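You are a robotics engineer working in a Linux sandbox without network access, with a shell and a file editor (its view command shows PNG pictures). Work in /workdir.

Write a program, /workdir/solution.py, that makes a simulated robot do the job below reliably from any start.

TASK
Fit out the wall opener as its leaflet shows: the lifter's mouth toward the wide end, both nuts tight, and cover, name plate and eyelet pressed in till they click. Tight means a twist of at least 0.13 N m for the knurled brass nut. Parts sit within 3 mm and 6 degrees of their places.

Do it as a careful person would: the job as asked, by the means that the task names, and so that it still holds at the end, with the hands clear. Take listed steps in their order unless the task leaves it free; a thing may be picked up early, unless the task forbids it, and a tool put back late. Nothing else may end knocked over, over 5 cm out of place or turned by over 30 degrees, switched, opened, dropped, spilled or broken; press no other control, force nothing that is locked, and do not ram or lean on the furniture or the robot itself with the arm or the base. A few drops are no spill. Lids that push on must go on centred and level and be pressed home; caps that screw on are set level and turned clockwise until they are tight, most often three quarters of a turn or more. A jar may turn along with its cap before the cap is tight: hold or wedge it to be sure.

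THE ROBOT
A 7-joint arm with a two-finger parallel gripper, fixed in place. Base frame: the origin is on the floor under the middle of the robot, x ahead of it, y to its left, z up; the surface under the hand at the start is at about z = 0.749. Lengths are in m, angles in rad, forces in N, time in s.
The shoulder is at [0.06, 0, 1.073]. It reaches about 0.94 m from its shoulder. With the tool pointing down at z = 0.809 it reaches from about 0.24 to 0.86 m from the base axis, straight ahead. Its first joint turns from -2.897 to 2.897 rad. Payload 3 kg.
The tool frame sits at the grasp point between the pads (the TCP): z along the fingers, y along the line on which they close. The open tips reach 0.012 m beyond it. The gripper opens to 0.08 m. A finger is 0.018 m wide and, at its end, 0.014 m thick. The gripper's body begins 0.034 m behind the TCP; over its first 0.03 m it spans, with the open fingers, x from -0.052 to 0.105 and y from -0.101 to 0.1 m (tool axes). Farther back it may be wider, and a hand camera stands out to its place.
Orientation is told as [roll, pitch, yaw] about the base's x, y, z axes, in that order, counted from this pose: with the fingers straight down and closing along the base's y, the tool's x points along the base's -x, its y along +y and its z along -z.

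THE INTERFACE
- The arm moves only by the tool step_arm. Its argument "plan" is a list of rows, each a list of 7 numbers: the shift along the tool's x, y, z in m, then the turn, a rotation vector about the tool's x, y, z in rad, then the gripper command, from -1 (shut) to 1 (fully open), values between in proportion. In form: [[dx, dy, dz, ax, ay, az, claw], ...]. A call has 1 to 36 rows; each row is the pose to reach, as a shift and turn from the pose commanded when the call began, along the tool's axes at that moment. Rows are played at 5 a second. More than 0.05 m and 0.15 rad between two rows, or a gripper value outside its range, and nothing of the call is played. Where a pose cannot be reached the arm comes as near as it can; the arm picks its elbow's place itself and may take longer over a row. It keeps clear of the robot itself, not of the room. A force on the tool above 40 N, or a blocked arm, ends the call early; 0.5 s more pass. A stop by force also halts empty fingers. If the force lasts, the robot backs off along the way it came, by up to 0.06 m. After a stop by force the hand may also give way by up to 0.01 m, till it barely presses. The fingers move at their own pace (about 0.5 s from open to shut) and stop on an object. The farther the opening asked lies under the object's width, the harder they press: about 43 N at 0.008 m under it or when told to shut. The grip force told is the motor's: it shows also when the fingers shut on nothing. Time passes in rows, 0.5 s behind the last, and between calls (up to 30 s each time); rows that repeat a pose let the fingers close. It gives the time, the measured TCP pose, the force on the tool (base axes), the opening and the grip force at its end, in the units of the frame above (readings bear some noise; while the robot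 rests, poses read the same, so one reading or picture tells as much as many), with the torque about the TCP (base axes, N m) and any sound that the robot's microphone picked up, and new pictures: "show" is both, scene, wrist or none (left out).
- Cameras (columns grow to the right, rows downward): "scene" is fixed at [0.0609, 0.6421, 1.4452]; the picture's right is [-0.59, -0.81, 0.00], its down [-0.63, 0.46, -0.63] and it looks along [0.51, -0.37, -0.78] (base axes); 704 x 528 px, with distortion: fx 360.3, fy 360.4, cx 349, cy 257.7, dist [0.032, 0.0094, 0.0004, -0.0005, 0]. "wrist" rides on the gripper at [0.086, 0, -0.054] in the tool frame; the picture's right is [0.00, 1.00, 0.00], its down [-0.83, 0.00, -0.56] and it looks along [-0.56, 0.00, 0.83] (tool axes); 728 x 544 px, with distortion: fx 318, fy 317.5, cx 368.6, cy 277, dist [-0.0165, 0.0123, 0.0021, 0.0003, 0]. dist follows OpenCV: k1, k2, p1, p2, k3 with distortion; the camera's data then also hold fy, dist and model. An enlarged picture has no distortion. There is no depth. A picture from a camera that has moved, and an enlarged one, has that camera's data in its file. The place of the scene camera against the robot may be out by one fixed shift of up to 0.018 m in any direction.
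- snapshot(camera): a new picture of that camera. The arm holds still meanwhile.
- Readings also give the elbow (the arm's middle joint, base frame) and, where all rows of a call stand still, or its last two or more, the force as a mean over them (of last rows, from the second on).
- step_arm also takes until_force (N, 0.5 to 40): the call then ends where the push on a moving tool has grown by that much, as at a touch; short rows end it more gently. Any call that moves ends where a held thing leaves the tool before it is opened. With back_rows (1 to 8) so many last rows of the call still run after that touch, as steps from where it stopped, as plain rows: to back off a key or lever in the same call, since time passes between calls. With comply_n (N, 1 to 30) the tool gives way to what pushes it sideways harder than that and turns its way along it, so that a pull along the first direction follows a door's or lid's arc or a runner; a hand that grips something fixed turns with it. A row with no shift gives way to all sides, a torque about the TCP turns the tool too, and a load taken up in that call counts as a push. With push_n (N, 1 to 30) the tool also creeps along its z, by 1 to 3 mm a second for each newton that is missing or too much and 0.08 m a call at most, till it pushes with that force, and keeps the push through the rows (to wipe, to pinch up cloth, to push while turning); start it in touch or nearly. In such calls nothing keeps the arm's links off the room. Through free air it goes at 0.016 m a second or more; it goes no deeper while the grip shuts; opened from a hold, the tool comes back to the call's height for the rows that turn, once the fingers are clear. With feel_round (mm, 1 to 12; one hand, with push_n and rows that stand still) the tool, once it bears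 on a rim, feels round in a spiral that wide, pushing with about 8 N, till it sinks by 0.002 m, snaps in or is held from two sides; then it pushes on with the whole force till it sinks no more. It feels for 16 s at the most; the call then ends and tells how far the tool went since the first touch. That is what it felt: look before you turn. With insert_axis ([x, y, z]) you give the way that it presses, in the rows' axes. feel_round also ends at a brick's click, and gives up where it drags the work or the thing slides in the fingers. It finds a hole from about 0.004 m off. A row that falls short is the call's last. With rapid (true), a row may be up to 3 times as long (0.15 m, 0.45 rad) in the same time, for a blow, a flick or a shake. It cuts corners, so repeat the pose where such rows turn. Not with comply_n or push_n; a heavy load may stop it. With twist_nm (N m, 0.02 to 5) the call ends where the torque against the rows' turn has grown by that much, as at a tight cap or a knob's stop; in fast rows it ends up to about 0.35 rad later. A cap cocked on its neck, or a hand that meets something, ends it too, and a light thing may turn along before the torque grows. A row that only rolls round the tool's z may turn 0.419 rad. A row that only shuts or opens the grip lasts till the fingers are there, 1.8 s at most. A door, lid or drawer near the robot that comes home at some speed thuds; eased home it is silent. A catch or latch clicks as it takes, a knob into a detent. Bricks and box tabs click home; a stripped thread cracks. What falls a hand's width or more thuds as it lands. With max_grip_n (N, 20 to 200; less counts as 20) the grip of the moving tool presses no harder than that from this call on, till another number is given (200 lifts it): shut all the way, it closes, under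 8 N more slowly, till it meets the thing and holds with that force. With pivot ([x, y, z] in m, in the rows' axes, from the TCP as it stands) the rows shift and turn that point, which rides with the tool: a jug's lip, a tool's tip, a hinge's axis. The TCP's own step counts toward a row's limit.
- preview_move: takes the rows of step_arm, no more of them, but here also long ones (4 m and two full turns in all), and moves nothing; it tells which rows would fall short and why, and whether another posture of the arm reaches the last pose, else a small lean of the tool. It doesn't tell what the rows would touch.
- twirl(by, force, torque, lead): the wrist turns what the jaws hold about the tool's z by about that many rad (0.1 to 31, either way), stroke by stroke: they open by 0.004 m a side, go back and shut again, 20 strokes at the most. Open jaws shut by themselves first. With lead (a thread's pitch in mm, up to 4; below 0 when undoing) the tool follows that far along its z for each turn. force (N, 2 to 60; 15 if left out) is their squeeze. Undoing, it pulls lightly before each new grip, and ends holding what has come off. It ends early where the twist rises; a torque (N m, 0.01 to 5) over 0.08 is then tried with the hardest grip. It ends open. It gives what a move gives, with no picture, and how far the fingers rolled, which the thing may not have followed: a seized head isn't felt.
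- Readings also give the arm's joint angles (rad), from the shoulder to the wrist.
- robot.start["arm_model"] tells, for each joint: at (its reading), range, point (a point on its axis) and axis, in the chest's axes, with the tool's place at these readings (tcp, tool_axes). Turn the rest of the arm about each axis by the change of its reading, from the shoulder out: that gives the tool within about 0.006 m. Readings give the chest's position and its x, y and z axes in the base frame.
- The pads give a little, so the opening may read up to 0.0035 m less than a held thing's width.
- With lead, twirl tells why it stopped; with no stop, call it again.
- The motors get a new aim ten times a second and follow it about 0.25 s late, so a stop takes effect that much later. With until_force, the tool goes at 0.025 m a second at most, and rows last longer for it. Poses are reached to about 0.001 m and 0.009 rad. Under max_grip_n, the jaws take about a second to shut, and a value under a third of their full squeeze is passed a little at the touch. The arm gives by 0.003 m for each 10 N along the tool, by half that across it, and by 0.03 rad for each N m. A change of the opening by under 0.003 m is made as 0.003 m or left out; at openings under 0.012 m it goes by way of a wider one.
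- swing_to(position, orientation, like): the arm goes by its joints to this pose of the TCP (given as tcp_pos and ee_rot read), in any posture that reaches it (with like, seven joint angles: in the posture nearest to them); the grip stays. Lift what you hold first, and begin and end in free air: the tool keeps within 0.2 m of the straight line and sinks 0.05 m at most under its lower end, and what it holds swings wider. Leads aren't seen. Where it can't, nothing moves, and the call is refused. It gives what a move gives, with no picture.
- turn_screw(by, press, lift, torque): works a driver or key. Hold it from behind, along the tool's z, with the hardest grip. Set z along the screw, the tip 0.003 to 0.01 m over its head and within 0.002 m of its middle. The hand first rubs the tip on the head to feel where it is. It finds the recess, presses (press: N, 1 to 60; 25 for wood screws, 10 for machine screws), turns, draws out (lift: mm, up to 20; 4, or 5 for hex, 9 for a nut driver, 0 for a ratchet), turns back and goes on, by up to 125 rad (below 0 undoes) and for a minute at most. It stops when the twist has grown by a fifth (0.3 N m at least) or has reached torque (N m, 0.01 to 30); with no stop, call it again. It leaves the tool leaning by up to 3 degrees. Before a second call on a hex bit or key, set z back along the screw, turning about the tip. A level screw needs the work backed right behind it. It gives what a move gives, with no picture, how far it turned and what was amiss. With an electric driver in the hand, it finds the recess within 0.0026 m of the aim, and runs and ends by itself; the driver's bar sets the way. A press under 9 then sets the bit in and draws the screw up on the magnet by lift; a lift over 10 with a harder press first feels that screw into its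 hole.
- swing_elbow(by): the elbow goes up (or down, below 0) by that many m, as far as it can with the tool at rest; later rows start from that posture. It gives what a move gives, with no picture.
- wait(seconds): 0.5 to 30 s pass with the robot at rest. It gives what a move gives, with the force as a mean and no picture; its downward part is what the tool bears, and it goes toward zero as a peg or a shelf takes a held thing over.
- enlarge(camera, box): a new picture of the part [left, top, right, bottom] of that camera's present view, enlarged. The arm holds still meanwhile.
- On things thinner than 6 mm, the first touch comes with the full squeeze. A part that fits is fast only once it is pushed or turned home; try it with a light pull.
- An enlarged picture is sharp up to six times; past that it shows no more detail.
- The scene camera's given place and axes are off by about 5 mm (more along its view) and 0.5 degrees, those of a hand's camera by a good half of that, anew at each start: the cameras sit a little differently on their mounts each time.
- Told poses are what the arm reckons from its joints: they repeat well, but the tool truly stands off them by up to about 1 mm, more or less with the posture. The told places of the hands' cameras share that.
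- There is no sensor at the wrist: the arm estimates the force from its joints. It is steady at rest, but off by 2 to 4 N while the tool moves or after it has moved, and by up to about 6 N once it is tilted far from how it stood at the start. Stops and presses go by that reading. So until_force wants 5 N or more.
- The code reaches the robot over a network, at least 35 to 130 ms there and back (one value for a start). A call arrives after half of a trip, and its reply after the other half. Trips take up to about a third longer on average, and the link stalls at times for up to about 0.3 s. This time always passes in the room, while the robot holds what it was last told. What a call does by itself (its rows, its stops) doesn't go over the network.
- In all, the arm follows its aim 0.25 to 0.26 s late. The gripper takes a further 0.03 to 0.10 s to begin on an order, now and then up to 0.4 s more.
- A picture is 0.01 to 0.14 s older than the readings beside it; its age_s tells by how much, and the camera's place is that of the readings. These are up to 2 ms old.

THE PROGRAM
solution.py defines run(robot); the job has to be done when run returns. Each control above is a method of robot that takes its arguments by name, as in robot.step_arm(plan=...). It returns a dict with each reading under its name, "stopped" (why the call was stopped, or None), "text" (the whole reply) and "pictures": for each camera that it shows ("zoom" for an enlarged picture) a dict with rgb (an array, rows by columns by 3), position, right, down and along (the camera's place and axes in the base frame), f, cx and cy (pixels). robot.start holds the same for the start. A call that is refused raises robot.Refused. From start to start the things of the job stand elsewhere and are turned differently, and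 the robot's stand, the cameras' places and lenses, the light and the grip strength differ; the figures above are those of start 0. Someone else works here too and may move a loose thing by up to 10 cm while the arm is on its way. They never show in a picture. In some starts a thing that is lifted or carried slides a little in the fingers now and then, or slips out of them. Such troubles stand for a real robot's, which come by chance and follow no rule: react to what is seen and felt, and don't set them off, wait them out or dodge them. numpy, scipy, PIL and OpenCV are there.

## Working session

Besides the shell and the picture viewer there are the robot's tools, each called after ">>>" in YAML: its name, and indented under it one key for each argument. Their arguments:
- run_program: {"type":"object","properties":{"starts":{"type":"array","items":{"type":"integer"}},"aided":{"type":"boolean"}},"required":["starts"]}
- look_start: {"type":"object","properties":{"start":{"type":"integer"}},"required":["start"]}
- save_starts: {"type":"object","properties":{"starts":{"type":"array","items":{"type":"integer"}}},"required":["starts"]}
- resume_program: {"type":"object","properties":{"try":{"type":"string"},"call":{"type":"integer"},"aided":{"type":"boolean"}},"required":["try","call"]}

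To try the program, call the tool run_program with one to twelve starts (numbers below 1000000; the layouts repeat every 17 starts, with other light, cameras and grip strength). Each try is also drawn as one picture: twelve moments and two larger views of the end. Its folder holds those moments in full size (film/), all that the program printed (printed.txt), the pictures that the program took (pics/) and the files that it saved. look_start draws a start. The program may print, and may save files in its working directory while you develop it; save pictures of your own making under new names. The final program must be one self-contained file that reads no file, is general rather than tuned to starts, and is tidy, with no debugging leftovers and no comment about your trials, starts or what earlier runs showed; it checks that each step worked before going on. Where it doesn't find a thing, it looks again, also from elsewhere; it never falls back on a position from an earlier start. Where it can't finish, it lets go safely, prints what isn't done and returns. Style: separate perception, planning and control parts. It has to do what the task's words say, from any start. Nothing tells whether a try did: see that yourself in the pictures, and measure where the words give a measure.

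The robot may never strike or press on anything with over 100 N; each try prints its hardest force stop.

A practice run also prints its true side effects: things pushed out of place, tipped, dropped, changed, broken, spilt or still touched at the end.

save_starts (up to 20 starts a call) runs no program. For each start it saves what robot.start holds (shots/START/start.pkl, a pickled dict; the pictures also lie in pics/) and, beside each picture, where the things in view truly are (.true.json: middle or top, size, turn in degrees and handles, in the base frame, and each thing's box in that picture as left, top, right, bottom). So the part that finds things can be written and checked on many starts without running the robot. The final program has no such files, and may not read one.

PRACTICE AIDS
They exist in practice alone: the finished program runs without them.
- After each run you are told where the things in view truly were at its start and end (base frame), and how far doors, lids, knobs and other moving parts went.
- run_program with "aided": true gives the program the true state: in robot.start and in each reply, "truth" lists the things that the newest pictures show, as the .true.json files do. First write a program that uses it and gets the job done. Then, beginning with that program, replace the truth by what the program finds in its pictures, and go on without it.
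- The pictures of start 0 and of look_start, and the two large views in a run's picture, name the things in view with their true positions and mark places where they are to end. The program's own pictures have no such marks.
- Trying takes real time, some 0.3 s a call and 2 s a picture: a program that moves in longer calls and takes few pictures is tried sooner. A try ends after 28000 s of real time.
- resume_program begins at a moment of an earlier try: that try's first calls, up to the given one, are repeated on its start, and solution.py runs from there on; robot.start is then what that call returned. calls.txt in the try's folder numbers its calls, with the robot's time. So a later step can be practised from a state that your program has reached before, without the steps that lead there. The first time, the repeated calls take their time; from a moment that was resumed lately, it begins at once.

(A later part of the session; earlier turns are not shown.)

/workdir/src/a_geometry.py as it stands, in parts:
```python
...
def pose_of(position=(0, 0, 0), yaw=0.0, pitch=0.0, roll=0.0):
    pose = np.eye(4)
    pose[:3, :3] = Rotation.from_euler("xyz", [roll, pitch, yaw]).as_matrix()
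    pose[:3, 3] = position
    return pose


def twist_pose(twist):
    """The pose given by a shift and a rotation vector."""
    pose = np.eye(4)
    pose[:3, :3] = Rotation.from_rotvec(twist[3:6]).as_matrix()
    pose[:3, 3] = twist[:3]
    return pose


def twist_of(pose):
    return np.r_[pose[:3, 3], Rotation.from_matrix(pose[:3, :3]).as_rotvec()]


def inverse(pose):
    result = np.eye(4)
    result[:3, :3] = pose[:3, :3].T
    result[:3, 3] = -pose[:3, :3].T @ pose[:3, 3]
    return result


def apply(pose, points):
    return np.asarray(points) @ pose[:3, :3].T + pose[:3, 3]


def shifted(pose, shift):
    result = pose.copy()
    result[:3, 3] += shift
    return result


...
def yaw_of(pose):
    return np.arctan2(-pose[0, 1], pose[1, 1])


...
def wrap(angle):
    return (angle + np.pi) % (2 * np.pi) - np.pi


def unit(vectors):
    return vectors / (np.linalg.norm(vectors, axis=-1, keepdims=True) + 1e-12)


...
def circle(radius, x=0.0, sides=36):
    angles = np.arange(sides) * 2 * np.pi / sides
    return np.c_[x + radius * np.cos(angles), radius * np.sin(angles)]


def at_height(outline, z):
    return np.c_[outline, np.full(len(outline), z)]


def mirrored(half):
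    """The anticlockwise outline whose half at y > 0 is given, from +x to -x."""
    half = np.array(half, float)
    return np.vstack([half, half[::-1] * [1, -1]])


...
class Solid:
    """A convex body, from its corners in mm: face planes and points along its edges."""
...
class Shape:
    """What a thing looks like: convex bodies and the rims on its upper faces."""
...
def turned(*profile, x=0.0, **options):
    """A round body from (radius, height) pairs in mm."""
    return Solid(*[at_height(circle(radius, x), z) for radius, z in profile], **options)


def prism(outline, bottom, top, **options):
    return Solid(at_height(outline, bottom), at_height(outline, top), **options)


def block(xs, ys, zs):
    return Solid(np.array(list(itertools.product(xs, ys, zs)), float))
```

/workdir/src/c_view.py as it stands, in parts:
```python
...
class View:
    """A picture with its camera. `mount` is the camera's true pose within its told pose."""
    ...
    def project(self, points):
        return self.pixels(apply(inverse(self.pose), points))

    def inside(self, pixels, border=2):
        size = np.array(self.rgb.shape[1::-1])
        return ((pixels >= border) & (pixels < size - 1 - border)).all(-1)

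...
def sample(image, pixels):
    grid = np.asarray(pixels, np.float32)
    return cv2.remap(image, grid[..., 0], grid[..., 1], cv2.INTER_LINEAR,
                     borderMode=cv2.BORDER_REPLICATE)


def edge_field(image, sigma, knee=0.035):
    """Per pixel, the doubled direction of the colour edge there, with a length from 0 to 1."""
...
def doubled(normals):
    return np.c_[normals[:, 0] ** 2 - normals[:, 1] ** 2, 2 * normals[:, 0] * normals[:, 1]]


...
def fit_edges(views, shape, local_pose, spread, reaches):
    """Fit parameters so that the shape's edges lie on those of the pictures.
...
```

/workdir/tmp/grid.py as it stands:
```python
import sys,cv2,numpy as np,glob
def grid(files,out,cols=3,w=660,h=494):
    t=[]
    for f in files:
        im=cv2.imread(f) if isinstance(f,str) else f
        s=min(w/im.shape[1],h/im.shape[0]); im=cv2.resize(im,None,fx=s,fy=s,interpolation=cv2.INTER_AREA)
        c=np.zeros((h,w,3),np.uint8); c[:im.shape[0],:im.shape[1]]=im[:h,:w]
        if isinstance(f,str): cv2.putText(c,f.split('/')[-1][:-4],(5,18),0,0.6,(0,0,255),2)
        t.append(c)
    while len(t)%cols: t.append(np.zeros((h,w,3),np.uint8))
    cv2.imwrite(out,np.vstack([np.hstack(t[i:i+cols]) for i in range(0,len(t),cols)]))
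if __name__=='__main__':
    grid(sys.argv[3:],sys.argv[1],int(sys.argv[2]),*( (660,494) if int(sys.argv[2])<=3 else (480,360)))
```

```bash
cd /workdir; cat > src/b_models.py <<'E'

# ======================================================================================
# Models of the kit and the hand (mm). A part's origin is the middle of its underside.
# The plaque's origin lies in its top face, with x toward the wide end.
# ======================================================================================

def inset(outline, width):
    edges = unit(np.roll(outline, -1, 0) - outline)
    after = np.c_[-edges[:, 1], edges[:, 0]]
    before = np.roll(after, 1, 0)
    return outline + width * (after + before) / (1 + (after * before).sum(1))[:, None]


def across_y(profile, half_width):
    """Corners of an (x, z) profile drawn out to both sides along y."""
    profile = np.array(profile, float)
    return np.vstack([np.insert(profile, 1, y, axis=1) for y in (-half_width, half_width)])


PLAQUE_OUTLINE = mirrored([
    (140.3, 0.5), (140, 13), (139, 27), (137.4, 36), (134.8, 46), (131.6, 53.2), (126.8, 58.9),
    (120.4, 63.7), (114, 66.6), (105, 69.3), (98, 70.7), (84, 72.2), (75, 72.3), (65, 71.6),
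    (53.6, 70), (36.8, 66.4), (21.4, 61.8), (8.8, 57.4), (-17.8, 46.6), (-36.4, 38), (-42, 34.6),
    (-47.8, 29.2), (-55.4, 27.4), (-70, 26), (-84, 24.5), (-93, 23.8), (-101.2, 24.1),
    (-108.6, 28.2), (-115.2, 32.8), (-120.8, 35), (-129.4, 34.8), (-136, 29.4), (-138.8, 23.1),
    (-140, 14), (-140.3, 0.5)]) - [0.3, 0]
POCKET_X, SLOT_X, HOLE_X, STUD_XS, STUD_TOP = 52, 108, -117.1, (0, -72), 14
SLOT_OUTLINE = mirrored([(13.4, 30.4), (-3.8, 30.4), (-13.4, 20.8)]) + [SLOT_X, 0]
PLAQUE = Shape([], [rim(PLAQUE_OUTLINE, -0.5, -1, 4), rim(SLOT_OUTLINE, -0.7, 1),
                    rim(circle(20.45, POCKET_X, 72), -0.7, 1), rim(circle(7.35, HOLE_X), -0.5, 1)])

PLATE_OUTLINE = mirrored([(13, 30), (-3.7, 30), (-13, 20.7)])
LIFTER_CORNERS = np.vstack([circle(12.1, 36, 24), circle(12.1, -36, 24),
                            mirrored([(13.5, 21.2), (-13.5, 21.2)])])
LIFTER_OUTLINE = LIFTER_CORNERS[ConvexHull(LIFTER_CORNERS).vertices]
HOOD = [(13, 3), (13, 23.4), (1.9, 23.4), (-7.4, 19), (-12.9, 11.1), (-12.9, 3)]
HOOD_SIDE = [(12.3, 3), (12.3, 22.7), (1.9, 22.7), (-6.9, 18.5), (-12.2, 11.1), (-12.2, 3)]
SILHOUETTE_ONLY = np.pi

SHAPES = {
    "magnet": Shape([turned((11.4, 0), (12.5, 1.1), (12.5, 8.9), (11.4, 10))]),
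    "cover": Shape([turned((19, 0), (19.9, 1), (19.9, 14), (19.3, 15.4), (18, 16),
                           crease=SILHOUETTE_ONLY)]),
    "name plate": Shape([Solid(at_height(inset(PLATE_OUTLINE, 0.7), 0), at_height(PLATE_OUTLINE, 0.7),
                               at_height(PLATE_OUTLINE, 13.3), at_height(inset(PLATE_OUTLINE, 0.7), 14))]),
    "eyelet": Shape([turned((7, 0), (7, 8)), turned((12, 8), (12, 16))], [rim(circle(4.4, 0, 24), 16, 1)]),
    "lifter": Shape([prism(LIFTER_OUTLINE, 0, 4.8, crease=SILHOUETTE_ONLY),
                     Solid(across_y(HOOD, 19.3), across_y(HOOD_SIDE, 20), crease=SILHOUETTE_ONLY)],
                    [rim(circle(3.6, x, 16), 4.8, 0) for x in (-36, 36)]),
    "nut": Shape([turned((9.5, 0), (10.3, 3), (10.3, 15.2), (7, 16.3), (3, 17))]),
}


def finger_shape(gap):
    """The fingers at an opening, in the hand's frame."""
    solids = []
    for side in (-1, 1):
        inner = side * gap / MM / 2
        solids.append(block((-10, 10), (inner - side, inner + side * 15), (-12.5, 9)))
        solids.append(Solid(np.array([(x, inner + side * y, z) for x in (-12, 12)
                                      for y, z in ((7, 6), (15, 6), (7, 45), (30, 34), (30, 45))], float)))
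    return Shape(solids)

E
cat > src/d_scan.py <<'E'

def top_view(view, plane, extent, grain):
    """The picture laid out on a plane: rows run along the plane's y, columns along its x."""
    xs, ys = np.arange(extent[0], extent[1], grain), np.arange(extent[2], extent[3], grain)
    points = apply(plane, np.dstack([*np.meshgrid(xs, ys), np.zeros((len(ys), len(xs)))]))
    pixels = view.project(points)
    return sample(view.rgb, pixels), view.inside(pixels), points


def scan(view, outline, plane, extent, grain, yaws, count):
    """The best matches (score, pose) of a level outline, given as edge rows, on a plane."""
    image, seen, points = top_view(view, plane, extent, grain)
    field = edge_field(image, 1.0) * cv2.erode(seen.astype(np.uint8), np.ones((5, 5)))[..., None]
    half = int(np.linalg.norm(outline[:, :2], axis=1).max() / grain) + 2
    best, best_yaw = np.full(seen.shape, -1.0), np.zeros(seen.shape)
    for yaw in yaws:
        turn = pose_of(yaw=yaw)[:2, :2]
        cells = np.round(outline[:, :2] @ turn.T / grain).astype(int) + half
        kernel = np.zeros((2 * half + 1, 2 * half + 1, 2), np.float32)
        np.add.at(kernel, (cells[:, 1], cells[:, 0]), -doubled(outline[:, 3:5] @ turn.T) / len(outline))
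        score = sum(cv2.filter2D(field[..., k], -1, kernel[..., k], borderType=cv2.BORDER_CONSTANT)
                    for k in (0, 1))
        best_yaw[score > best] = yaw
        best = np.maximum(best, score)
    matches = []
    for _ in range(count):
        row, column = np.unravel_index(best.argmax(), best.shape)
        matches.append((best[row, column], pose_of(points[row, column], yaw_of(plane) + best_yaw[row, column])))
        cv2.circle(best, (int(column), int(row)), half // 2, -1.0, -1)
    return matches

E
cat > tmp/lib.py <<'E'
import sys,glob,pickle,json,os; sys.path.insert(0,'/workdir/tmp')
for _f in sorted(glob.glob('/workdir/src/[a-y]_*.py')): exec(compile(open(_f).read(),_f,'exec'))
from grid import grid
def draw(v,shape,pose,col=(0,0,255),im=None):
    im=v.rgb[...,::-1].copy() if im is None else im
    rows,px,n,s=v.edges(shape,inverse(v.pose)@pose)
    for p in px: cv2.circle(im,tuple(np.round(p*16).astype(int)),20,col,-1,cv2.LINE_AA,4)
    return im
E
cat > tmp/t1.py <<'E'
from lib import *
import time
for i in range(17):
    d=pickle.load(open(f'shots/{i}/start.pkl','rb')); t=time.time()
    v=View(d['pictures']['scene'])
    m=scan(v,PLAQUE.rims,pose_of((0,0,0.768)),(-0.9,1.0,-0.95,0.95),3*MM,np.arange(0,360,4)*DEG,3)
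    print(i,[(round(s,2),p[:2,3].round(3).tolist(),round(yaw_of(p)/DEG)) for s,p in m],round(time.time()-t,1))
E
python3 tmp/t1.py
```

```text
0 [(np.float64(0.77), [0.537, 0.46], -88), (np.float64(0.38), [0.492, -0.002], -4), (np.float64(0.38), [0.429, -0.056], 180)] 3.6
1 [(np.float64(0.69), [0.555, 0.403], -92), (np.float64(0.42), [0.51, -0.068], 0), (np.float64(0.33), [0.432, -0.119], 176)] 3.6
2 [(np.float64(0.82), [0.525, 0.469], -88), (np.float64(0.38), [0.48, 0.016], 0), (np.float64(0.36), [0.657, 0.862], 180)] 3.6
3 [(np.float64(0.79), [0.642, 0.457], -88), (np.float64(0.37), [0.582, -0.014], 0), (np.float64(0.33), [0.528, -0.062], 176)] 3.5
4 [(np.float64(0.75), [0.627, 0.577], -44), (np.float64(0.33), [0.444, 0.946], -140), (np.float64(0.3), [0.276, 0.805], 40)] 3.7
5 [(np.float64(0.87), [0.537, 0.502], -88), (np.float64(0.37), [0.498, 0.037], 0), (np.float64(0.34), [0.429, -0.014], 180)] 3.7
6 [(np.float64(0.71), [0.648, 0.442], -88), (np.float64(0.35), [0.612, -0.02], -4), (np.float64(0.33), [0.627, -0.248], 96)] 3.6
7 [(np.float64(0.84), [0.588, 0.565], -92), (np.float64(0.39), [0.543, 0.103], 0), (np.float64(0.36), [0.465, 0.049], 176)] 3.7
8 [(np.float64(0.86), [0.645, 0.547], -92), (np.float64(0.39), [0.597, 0.097], -4), (np.float64(0.35), [0.849, 0.469], -104)] 3.6
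9 [(np.float64(0.75), [0.552, 0.457], -88), (np.float64(0.4), [0.51, -0.014], 0), (np.float64(0.34), [0.684, 0.841], 168)] 3.6
10 [(np.float64(0.85), [0.585, 0.508], -88), (np.float64(0.31), [0.465, 0.115], 176), (np.float64(0.3), [0.627, 0.427], 144)] 3.6
11 [(np.float64(0.81), [0.642, 0.457], -88), (np.float64(0.35), [0.582, -0.014], 0), (np.float64(0.33), [0.606, -0.215], 84)] 3.6
12 [(np.float64(0.85), [0.45, 0.628], 0), (np.float64(0.31), [0.531, 0.586], 124), (np.float64(0.3), [0.195, 0.358], 60)] 3.6
13 [(np.float64(0.75), [0.603, 0.511], -92), (np.float64(0.35), [0.507, 0.079], -12), (np.float64(0.32), [0.654, 0.442], 164)] 3.5
14 [(np.float64(0.77), [0.543, 0.457], -88), (np.float64(0.36), [0.441, -0.056], 180), (np.float64(0.36), [0.516, -0.002], -4)] 3.6
15 [(np.float64(0.9), [0.387, 0.676], 0), (np.float64(0.37), [0.888, 0.568], -88), (np.float64(0.34), [0.879, 0.643], 96)] 3.7
16 [(np.float64(0.84), [0.582, 0.517], -88), (np.float64(0.35), [0.477, 0.016], 176), (np.float64(0.34), [0.537, 0.436], 32)] 3.7
```

```bash
cd /workdir; cat > src/m_kinematics.py <<'E'

# ======================================================================================
# Planning
# ======================================================================================

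# Hand poses have their origin at the TCP, z up along the fingers and the camera on the -x side.
TOOL_IN_HAND = np.diag([-1.0, 1.0, -1.0, 1.0])


class Kinematics:
    """The arm's geometry, from the model that the robot gives of itself."""

    JOINT_MARGIN = 0.1

    def __init__(self, start):
        model = start["arm_model"]
        chest = np.eye(4)
        chest[:3, :3], chest[:3, 3] = np.transpose(start["chest axes"]), start["chest position"]
        self.angles = np.array(model["at"])
        self.limits = np.array(model["range"])
        self.points = apply(chest, model["point"])
        self.axes = unit(np.array(model["axis"]) @ chest[:3, :3].T)
        tool = np.eye(4)
        tool[:3, :3] = Rotation.from_matrix(np.transpose(model["tool_axes"])).as_matrix()
        tool[:3, 3] = model["tcp"]
        self.hand = chest @ tool @ TOOL_IN_HAND
        self.shoulder, elbow, wrist = self.points[[1, 3, 5]]
        self.length = np.linalg.norm(elbow - self.shoulder) + np.linalg.norm(wrist - elbow)
        x, y, self.wrist_height = apply(inverse(self.hand), wrist)
        self.wrist_offset = np.hypot(x, y)

    def azimuth(self, pose):
        return np.arctan2(*(pose[:3, 3] - self.shoulder)[1::-1])

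    def winding(self, pose):
        """The hand's yaw against the arm's direction, within the last joint's one turn."""
        middle = -self.limits[6].mean()
        return middle + wrap(yaw_of(pose) - self.azimuth(pose) - middle)

    def slack(self, pose):
        """How far the arm is from being fully stretched at a hand pose."""
        span = apply(pose, (0, 0, self.wrist_height)) - self.shoulder
        along = span @ pose[:3, 2]
        across = np.sqrt(max(span @ span - along ** 2, 0)) - self.wrist_offset
        return self.length - np.hypot(along, across)

    def forward(self, angles):
        """The hand's pose and the Jacobian at these joint angles."""
        motion, points, axes = np.eye(4), [], []
        for point, axis, turn in zip(self.points, self.axes, angles - self.angles):
            points.append(apply(motion, point))
            axes.append(motion[:3, :3] @ axis)
            joint = np.eye(4)
            joint[:3, :3] = cv2.Rodrigues(axis * turn)[0]
            joint[:3, 3] = point - joint[:3, :3] @ point
            motion = motion @ joint
        pose = motion @ self.hand
        return pose, np.c_[np.cross(axes, pose[:3, 3] - np.array(points)), axes].T

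    def posture(self, pose):
        """Elbow-up joint angles for a hand pose, well inside their ranges, or None."""
        angles = np.array([self.azimuth(pose), 0.5, 0, 1.7, 0, 0.9, -self.winding(pose)])
        moving = [0, 1, 3, 4, 5, 6]
        for _ in range(30):
            reached, jacobian = self.forward(angles)
            error = np.r_[pose[:3, 3] - reached[:3, 3],
                          cv2.Rodrigues(pose[:3, :3] @ reached[:3, :3].T)[0].ravel()]
            if np.abs(error).max() < 1e-3:
                inside = np.minimum(angles - self.limits[:, 0], self.limits[:, 1] - angles)
                return angles if inside.min() > self.JOINT_MARGIN else None
            slopes = jacobian[:, moving]
            step = np.linalg.solve(slopes.T @ slopes + 1e-4 * np.eye(6), slopes.T @ error)
            angles[moving] += step / max(1, np.abs(step).max() / 0.5)
        return None

    def path(self, start, goal, step=0.04, turn=0.13):
        """Poses on the straight way to the goal, turning the way that the last joint allows."""
        yaw = yaw_of(start)
        swing = (wrap(self.azimuth(goal) - self.azimuth(start))
                 + self.winding(goal) - self.winding(start))
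        lean = pose_of(yaw=-yaw)[:3, :3] @ start[:3, :3]
        change = Rotation.from_matrix(lean.T @ pose_of(yaw=-yaw - swing)[:3, :3] @ goal[:3, :3]).as_rotvec()
        shift = goal[:3, 3] - start[:3, 3]
        count = int(np.ceil(max(1, np.linalg.norm(shift) / step,
                                (abs(swing) + np.linalg.norm(change)) / turn)))
        poses = []
        for share in np.arange(1, count + 1) / count:
            pose = pose_of(start[:3, 3] + share * shift, yaw + share * swing)
            pose[:3, :3] = pose[:3, :3] @ lean @ Rotation.from_rotvec(share * change).as_matrix()
            poses.append(pose)
        return poses

E
cat > tmp/survey.py <<'E'
CAMERA=np.eye(4); CAMERA[:3,:3]=np.array([[0,1,0],[-0.8285,0,-0.56],[-0.56,0,0.8285]]).T; CAMERA[:3,3]=(0.086,0,-0.054); CAMERA=TOOL_IN_HAND@CAMERA
import pickle
KNOWN={'stopped','text','clock','tcp_pos','ee_rot','contact_force','mean force','ft_torque','finger_gap','grip_force','joint angles','elbow','chest position','chest axes','pictures','truth',"joints allow a turn about the tool's z of"}
class Arm:
    def __init__(s,robot):
        s.robot=robot; s.kin=Kinematics(robot.start); s.take(robot.start); s.aim=s.pose.copy(); s.claw=s.o['finger_gap']/0.04-1; s.data=[]
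    def take(s,o):
        s.o=o; r,p,y=o['ee_rot']; s.pose=pose_of(o['tcp_pos'],y,p,r)
    def play(s,poses,**k):
        o=s.robot.step_arm(plan=[[*twist_of(TOOL_IN_HAND@inverse(s.aim)@p@TOOL_IN_HAND),s.claw] for p in poses],**k)
        s.take(o); s.aim=poses[-1]
        e=twist_of(inverse(s.aim)@s.pose)*1e3
        print(o['clock'],o['tcp_pos'],'err',e.round(1),'F',o.get('mean force',o['contact_force']),o['ft_torque'],o['finger_gap'],o['grip_force'],np.round(o['joint angles'],1),o['stopped'],{k:v for k,v in o.items() if k not in KNOWN})
        if o['stopped'] or any('out of reach' in k for k in o): s.aim=s.pose.copy()
        return o
    def move(s,goal,step=0.04,rest=2,**k):
        P=s.kin.path(s.aim,goal,step)
        while len(P)>22: s.play(P[:20]); P=P[20:]
        return s.play(P+P[-1:]*rest,**k)
    def elbow(s):
        if abs(s.o['joint angles'][2])>0.25:
            s.take(s.robot.swing_elbow(by=0.2)); print('elbow',s.o['clock'],s.o['tcp_pos'],np.round(s.o['joint angles'],2),s.o['stopped'],{k:v for k,v in s.o.items() if k not in KNOWN})
    def keep(s,tag,pic): s.data.append(dict(tag=tag,pic=pic,o={k:v for k,v in s.o.items() if k!='pictures'})); return pic
    def snap(s,tag): return s.keep(tag,s.robot.snapshot(camera='wrist')['pictures']['wrist'])
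    def zoom(s,tag,P,half):
        q=apply(inverse(s.pose@CAMERA),P); u=368.6+318*q[0]/q[2]; v=277+318*q[1]/q[2]; h=318*half/q[2]
        return s.keep(tag,s.robot.enlarge(camera='wrist',box=[int(max(0,u-h*1.338)),int(max(0,v-h)),int(min(728,u+h*1.338)),int(min(544,v+h))])['pictures']['zoom'])
    def save(s): pickle.dump(s.data,open('data.pkl','wb'))
def looking(P,dist,yaw,pitch):
    H=pose_of((0,0,0),yaw,pitch); H[:3,3]=P-apply(H@CAMERA,(0,0,dist)); return H
E
cat > tmp/run_survey.py <<'E'
def run(robot):
    a=Arm(robot); K=a.kin
    P=scan(View(robot.start['pictures']['scene']),PLAQUE.rims,pose_of((0,0,0.768)),(0,1.0,0,0.95),3*MM,np.arange(0,360,4)*DEG,1)[0][1]
    H=a.pose.copy(); H[2,3]=max(H[2,3],1.03); a.move(H)
    y=yaw_of(P)+np.pi/2
    for x,yy,d,pitch in ((0,-0.12,0.36,0.45),(0.11,-0.15,0.3,0.45),(-0.13,-0.12,0.3,0.45)):
        for back in np.arange(0,0.3,0.02):
            H=looking(apply(P,(x,yy,-0.028)),d,y,pitch-back*3)
            if K.slack(H)>0.01: break
        a.move(H); a.elbow(); a.snap('over')
    print('TRUTH',[t for t in a.o['truth'] if t['name']=='opener plaque'])
    for w,pitch in ((-0.9,0.0),(0.2,0.4),(1.4,0),(2.4,0.35),(3.1,0.2),(1.6,0.4),(0,0)):
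        H=looking(P[:3,3],0.23,K.azimuth(P)+w,pitch)
        while K.slack(H)<0.01: H=shifted(H,-0.01*np.array([np.cos(K.azimuth(P)),np.sin(K.azimuth(P)),0]))
        a.move(H); a.elbow(); a.snap('cal')
    a.zoom('fing',a.pose[:3,3],0.045)
    a.claw=-0.5; a.move(a.aim,rest=5); a.zoom('fing',a.pose[:3,3],0.022)
    a.save()
E
cat src/[a-m]_*.py tmp/survey.py tmp/run_survey.py > solution.py
```

```text
(no output)
```

>>> run_program:
  starts: [0,8]
  aided: true

```text
start 0: the program ran to its end; ended at 44 s after 33 calls; force stops 0; side effects: none; picture: runs/007_start0/film.png
truly, at the start (base frame, m): pot magnet middle [0.297, 0.403, 0.745], turned 110.0 degrees; hooded iron lifter middle [0.342, 0.674, 0.752], turned -149.0 degrees; walnut magnet cover middle [0.305, 0.309, 0.748], turned -168.0 degrees; green name plate middle [0.412, 0.479, 0.747], turned -25.0 degrees; brass hanging eyelet middle [0.355, 0.505, 0.748], turned 86.0 degrees; knurled brass nut middle [0.372, 0.36, 0.748], turned -114.0 degrees; knurled brass nut middle [0.356, 0.449, 0.748], turned 123.0 degrees; caddy end panel middle [0.385, 0.205, 0.808], turned 0.0 degrees; caddy cross divider middle [0.363, 0.16, 0.779], turned 0.0 degrees; pine slat middle [0.45, 0.04, 0.758], turned -90.0 degrees; pine slat middle [0.45, 0.078, 0.758], turned -90.0 degrees; walnut slat middle [0.45, 0.003, 0.758], turned -90.0 degrees; caddy end panel middle [0.543, 0.16, 0.808], turned 0.0 degrees; pine slat middle [0.45, 0.115, 0.758], turned -90.0 degrees; walnut slat middle [0.45, -0.035, 0.758], turned -90.0 degrees; pine slat middle [0.45, -0.072, 0.758], turned -90.0 degrees
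truly, at the end (base frame, m): pot magnet middle [0.297, 0.403, 0.745], turned 110.0 degrees; hooded iron lifter middle [0.342, 0.674, 0.752], turned -149.0 degrees; walnut magnet cover middle [0.305, 0.309, 0.748], turned -168.0 degrees; green name plate middle [0.412, 0.479, 0.747], turned -25.0 degrees; brass hanging eyelet middle [0.355, 0.505, 0.748], turned 86.0 degrees; knurled brass nut middle [0.372, 0.36, 0.748], turned -114.0 degrees; knurled brass nut middle [0.356, 0.449, 0.748], turned 123.0 degrees; opener plaque middle [0.53, 0.46, 0.766], turned -90.0 degrees; caddy cross divider middle [0.565, 0.205, 0.779], turned 0.0 degrees; caddy end panel middle [0.385, 0.205, 0.808], turned 0.0 degrees; caddy end panel middle [0.543, 0.16, 0.808], turned 0.0 degrees; leaflet middle [0.792, 0.459, 0.873], turned -88.0 degrees; caddy cross divider middle [0.363, 0.16, 0.779], turned 0.0 degrees; pine slat middle [0.45, 0.115, 0.758], turned -90.0 degrees; pine slat middle [0.45, 0.078, 0.758], turned -90.0 degrees; blue fixings pack middle [0.335, 0.78, 0.755], turned -95.0 degrees
0 [0.7 0.8 0.3 1.3 0.1 1.4 0.9] None {}
elbow 12.2 [0.4236, 0.5848, 0.95] [0.69 0.77 0.33 1.26 0.13 1.41 0.9 ] None {'out of reach, approached as far as the arm can': 'row 1'}
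TRUTH [{'name': 'opener plaque', 'centre': [0.53, 0.46, 0.766], 'size': [0.28, 0.146, 0.032], 'yaw': -90.0, 'tilt': 0, 'foot_top_z': [0.75, 0.782]}]
14.2 [0.4945, 0.4642, 0.9045] err [-0.  -0.5 -0.1 -2.  -0.   2.8] F [-0.35, 0.29, -0.28] [-0.07, -0.09, -0.17] 0.08 0.1 [ 0.7  0.5  0.2  1.9 -0.1  0.8  1. ] None {}
17.6 [0.5446, 0.4698, 0.9097] err [-0.2 -0.1 -0.9  1.6  3.  -3.8] F [0.79, 0.98, 0.49] [0.0, 0.01, 0.02] 0.08 0.0 [ 0.6  0.9  0.3  1.2 -0.3  1.6 -0.1] None {}
elbow 18.5 [0.5446, 0.4698, 0.9096] [ 0.61  0.86  0.28  1.16 -0.26  1.55 -0.06] None {'out of reach, approached as far as the arm can': 'row 1'}
22.1 [0.5612, 0.4233, 0.9044] err [-0.3 -0.  -0.2  3.   4.  -2.2] F [-0.47, 0.83, -0.07] [-0.02, -0.07, 0.08] 0.08 0.1 [ 0.2  0.6  0.5  1.8 -0.4  0.9 -1.2] None {}
elbow 23.2 [0.5608, 0.4234, 0.9044] [ 0.38  0.55  0.36  1.78 -0.25  0.86 -1.31] None {'out of reach, approached as far as the arm can': 'row 1'}
26.4 [0.5299, 0.4583, 0.9103] err [ 0.7  0.5 -0.4  0.7 -1.  -1.9] F [-0.22, 1.33, -0.85] [-0.05, -0.18, -0.04] 0.08 0.1 [ 0.4  0.5  0.4  2.  -0.7  0.6 -1.8] None {}
elbow 27.3 [0.5299, 0.4583, 0.9103] [ 0.44  0.47  0.38  1.95 -0.75  0.61 -1.82] None {'out of reach, approached as far as the arm can': 'row 1'}
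29.8 [0.5478, 0.4683, 0.9099] err [ 0.6  0.2 -0.3 -0.   1.   0. ] F [-0.51, 1.13, 0.15] [-0.26, -0.07, 0.16] 0.08 0.1 [ 0.2  0.6  0.7  1.8 -0.6  0.7 -2.7] None {}
elbow 31.2 [0.5477, 0.4685, 0.9095] [ 0.58  0.5   0.19  1.87 -0.17  0.58 -2.99] None {'out of reach, approached as far as the arm can': 'row 1'}
35.0 [0.5271, 0.4682, 0.9102] err [-0.1  0.4 -0.3  2.3  0.   1.7] F [-0.3, -0.13, -1.34] [0.18, -0.16, 0.08] 0.08 0.2 [ 1.1  0.6 -0.3  1.7 -0.3  0.9 -1.3] None {}
elbow 35.9 [0.5271, 0.4682, 0.9102] [ 1.14  0.57 -0.31  1.74 -0.3   0.92 -1.3 ] None {'out of reach, approached as far as the arm can': 'row 1'}
40.1 [0.5065, 0.4291, 0.9045] err [ 0.1 -0.4 -0.1  3.   5.   1.8] F [0.27, 0.06, 0.24] [-0.11, 0.15, -0.01] 0.08 0.0 [ 1.2  0.5 -0.4  1.9  0.3  0.8 -0.2] None {}
elbow 41.5 [0.5063, 0.4289, 0.9041] [ 0.81  0.42 -0.05  1.94  0.03  0.78 -0.02] None {'out of reach, approached as far as the arm can': 'row 1'}
43.8 [0.5063, 0.4289, 0.9041] err [-0.2 -0.4 -0.5  2.   5.   1.8] F [0.26, -0.29, 1.25] [-0.01, 0.1, -0.09] 0.0197 0.0 [ 0.8  0.4 -0.1  1.9  0.   0.8 -0. ] None {}

start 8: the program ran to its end; ended at 37 s after 26 calls; force stops 0; side effects: none; picture: runs/007_start8/film.png
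truly, at the start (base frame, m): pot magnet middle [0.459, 0.448, 0.745], turned -115.0 degrees; hooded iron lifter middle [0.465, 0.545, 0.752], turned -92.0 degrees; walnut magnet cover middle [0.408, 0.389, 0.748], turned -162.0 degrees; green name plate middle [0.496, 0.381, 0.747], turned -145.0 degrees; brass hanging eyelet middle [0.433, 0.681, 0.748], turned 23.0 degrees; knurled brass nut middle [0.478, 0.725, 0.748], turned -24.0 degrees; knurled brass nut middle [0.387, 0.462, 0.748], turned 47.0 degrees; caddy end panel middle [0.485, 0.305, 0.808], turned 0.0 degrees; caddy cross divider middle [0.463, 0.26, 0.779], turned 0.0 degrees; pine slat middle [0.55, 0.216, 0.758], turned -90.0 degrees; pine slat middle [0.55, 0.178, 0.758], turned -90.0 degrees; caddy end panel middle [0.643, 0.26, 0.808], turned 0.0 degrees; pine slat middle [0.55, 0.141, 0.758], turned -90.0 degrees; caddy cross divider middle [0.665, 0.305, 0.779], turned 0.0 degrees; walnut slat middle [0.55, 0.103, 0.758], turned -90.0 degrees; walnut slat middle [0.55, 0.066, 0.758], turned -90.0 degrees
truly, at the end (base frame, m): pot magnet middle [0.459, 0.448, 0.745], turned -115.0 degrees; hooded iron lifter middle [0.465, 0.545, 0.752], turned -92.0 degrees; walnut magnet cover middle [0.408, 0.389, 0.748], turned -162.0 degrees; green name plate middle [0.496, 0.381, 0.747], turned -145.0 degrees; brass hanging eyelet middle [0.433, 0.681, 0.748], turned 23.0 degrees; knurled brass nut middle [0.478, 0.725, 0.748], turned -24.0 degrees; knurled brass nut middle [0.387, 0.462, 0.748], turned 47.0 degrees; opener plaque middle [0.63, 0.56, 0.766], turned -90.0 degrees; caddy cross divider middle [0.665, 0.305, 0.779], turned 0.0 degrees; caddy end panel middle [0.485, 0.305, 0.808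], turned 0.0 degrees; leaflet middle [0.881, 0.562, 0.873], turned -92.0 degrees; caddy end panel middle [0.643, 0.26, 0.808], turned 0.0 degrees; caddy cross divider middle [0.463, 0.26, 0.779], turned 0.0 degrees; pine slat middle [0.55, 0.216, 0.758], turned -90.0 degrees; pine slat middle [0.55, 0.178, 0.758], turned -90.0 degrees; pine slat middle [0.55, 0.141, 0.758], turned -90.0 degrees
2.1 [0.3738, 0.3094, 1.0412] err [ 0.1 -0.2  0.   0.   0.   0. ] F [-0.1, 0.19, -0.14] [-0.02, 0.01, 0.0] 0.08 0.1 [ 0.8 -0.3  0.   2.5  0.   1.   0.8] None {}
4.5 [0.5114, 0.5508, 1.0103] err [ 0.2  0.1  0.5  2.  -1.  -0.1] F [-0.47, -0.07, -0.28] [-0.07, 0.1, -0.04] 0.08 0.1 [0.8 0.8 0.1 1.  0.2 1.6 0.8] None {}
6.4 [0.5022, 0.4408, 0.9507] err [ 0.2 -0.1 -0.1  1.2 -1.   1.7] F [-0.57, 0.14, -0.02] [-0.09, 0.06, -0.04] 0.08 0.0 [0.7 0.6 0.1 1.6 0.3 1.4 0.6] None {}
8.9 [0.4531, 0.6828, 0.9371] err [-0.4  0.   0.2 -0.1  0.   3.9] F [-1.61, -1.26, -0.18] [0.19, -0.1, -0.05] 0.08 0.0 [1.  1.  0.  0.8 0.  1.3 1.1] None {}
TRUTH [{'name': 'opener plaque', 'centre': [0.63, 0.56, 0.766], 'size': [0.28, 0.146, 0.032], 'yaw': -90.0, 'tilt': 0, 'foot_top_z': [0.75, 0.782]}]
11.2 [0.6025, 0.5521, 0.9047] err [-0.1 -0.3  0.1  4.   2.  -1.1] F [-1.45, 0.12, 0.1] [0.06, -0.11, -0.09] 0.08 0.2 [ 0.8  0.9 -0.1  1.1  0.1  1.1  0.9] None {}
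14.7 [0.5728, 0.482, 0.9107] err [-0.1 -0.3  0.2  3.1  1.   4.5] F [-2.42, 0.38, -0.19] [0.01, 0.05, 0.05] 0.08 0.0 [ 0.7  1.   0.1  0.9 -0.1  1.7 -0.1] None {}
18.4 [0.6684, 0.5098, 0.9042] err [-0.3  0.3 -0.4 -4.  -4.   0.9] F [-1.28, -0.76, -0.26] [0.13, -0.08, -0.11] 0.08 0.1 [ 0.6  1.1  0.3  0.8 -0.3  1.2 -1.4] None {}
elbow 19.3 [0.6682, 0.51, 0.9043] [ 0.56  1.07  0.29  0.85 -0.26  1.25 -1.37] None {'out of reach, approached as far as the arm can': 'row 1'}
22.6 [0.6386, 0.5458, 0.9113] err [-0.3  0.1  0.3  1.6 -4.   1. ] F [-1.16, 0.15, -1.62] [0.08, -0.14, -0.1] 0.08 0.0 [ 0.6  0.9  0.3  1.3 -0.6  0.9 -2. ] None {}
elbow 23.8 [0.6384, 0.546, 0.911] [ 0.82  0.84 -0.04  1.28 -0.3   0.79 -2.17] None {'out of reach, approached as far as the arm can': 'row 1'}
26.3 [0.6563, 0.5554, 0.9106] err [ 0.1  0.2  0.3  0.2  2.  -0.9] F [-0.86, -0.95, -0.75] [0.07, 0.05, -0.04] 0.08 0.1 [ 0.6  1.   0.2  1.1 -0.2  0.9 -3. ] None {}
30.2 [0.6279, 0.549, 0.9105] err [ 0.1  0.   0.1 -4.7  3.   1.8] F [0.59, 1.05, -1.19] [-0.06, 0.25, -0.03] 0.08 0.0 [ 0.9  1.1 -0.2  0.9 -0.3  1.3 -1.4] None {}
34.5 [0.6139, 0.5169, 0.9041] err [ 0.2 -0.  -0.5  0.  -0.  -3.1] F [-0.56, -0.24, 0.7] [-0.03, 0.06, 0.03] 0.08 0.0 [ 0.9  0.9 -0.2  1.2  0.2  1.1 -0.1] None {}
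36.9 [0.614, 0.517, 0.9043] err [ 0.4 -0.  -0.3 -0.  -2.  -0.1] F [-0.9, -0.19, 1.2] [-0.03, 0.06, 0.02] 0.02 0.1 [ 0.9  0.9 -0.2  1.2  0.2  1.1 -0.1] None {}
```

```bash
cd /workdir; cat > tmp/t2.py <<'E'
from lib import *
CAMERA=np.eye(4); CAMERA[:3,:3]=np.array([[0,1,0],[-0.8285,0,-0.56],[-0.56,0,0.8285]]).T; CAMERA[:3,3]=(0.086,0,-0.054); CAMERA=TOOL_IN_HAND@CAMERA
def hand(d): r,p,y=d['o']['ee_rot']; return pose_of(d['o']['tcp_pos'],y,p,r)
def calib(D,P):
    V=[View(d['pic'],blockers=[(finger_shape(0.08),hand(d))]) for d in D]
    x,su=fit_edges(V,PLAQUE,lambda t,v:inverse(v.told@twist_pose(t[6:]))@P@twist_pose(t),[3*MM]*3+[0.003,0.003,0.02]+[3*MM]*3+[0.005]*3,np.array([7,5,3,2,1.2,0.8,0.6])*MM)
    print((x*1e3).round(2),su)
    return twist_pose(x[6:]),P@twist_pose(x)
if __name__=='__main__':
  out=[]
  for r,P in(('007_start0',(0.53,0.46)),('007_start8',(0.63,0.56)),('005_start1',(0.53,0.41))):
    D=pickle.load(open(f'runs/{r}/data.pkl','rb'))
    m,P=calib([d for d in D if d['tag'] in('cal','plq')],pose_of((*P,0.768),-np.pi/2))
    for d in [d for d in D if d['tag']=='fing']:
        v=View(d['pic'],m); H=v.told@inverse(CAMERA); g=d['o']['finger_gap']
        if round(g,2) not in(0.02,0.08): continue
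        # front face x=-9 laid out in y,z
        pl=H@np.array([[0,0,1,-0.009],[1,0,0,0],[0,1,0,0],[0,0,0,1]])
        row=[]
        for s in(-1,1):
            c=s*(g/2+0.008)
            im,_,_=top_view(v,pl,(c-0.0125,c+0.0125,-0.016,0.02),0.07*MM); im=im[::-1,:,::-1].copy()
            for yy in range(-4,21,2):
                for z in range(-14,20,2): cv2.circle(im,(int((s*(g/2+yy*MM)-c+0.0125)/0.07e-3),int((0.02-z*MM)/0.07e-3)),2 if yy==0 or z==0 else 1,(0,0,255),-1)
            row.append(im[:514,:357])
        out.append(np.hstack(row))
  grid(out,'tmp/a.png',2,714,514)
E
python3 tmp/t2.py
```

```text
[-0.69 -0.    1.04 -1.61 -2.08 -1.39 -2.6  -1.85  2.53  1.18  0.24  0.19] 0.9590075512405609
[ 0.01 -0.96  1.37  0.55 -2.56 -1.04 -1.71 -0.34  0.82  0.37  6.84  0.98] 0.9587703435804702
[ 0.92  0.03  0.23 -1.79 -1.85  0.02 -2.94 -1.36  0.73 -1.22 -0.8   2.91] 0.8842205777035091
```

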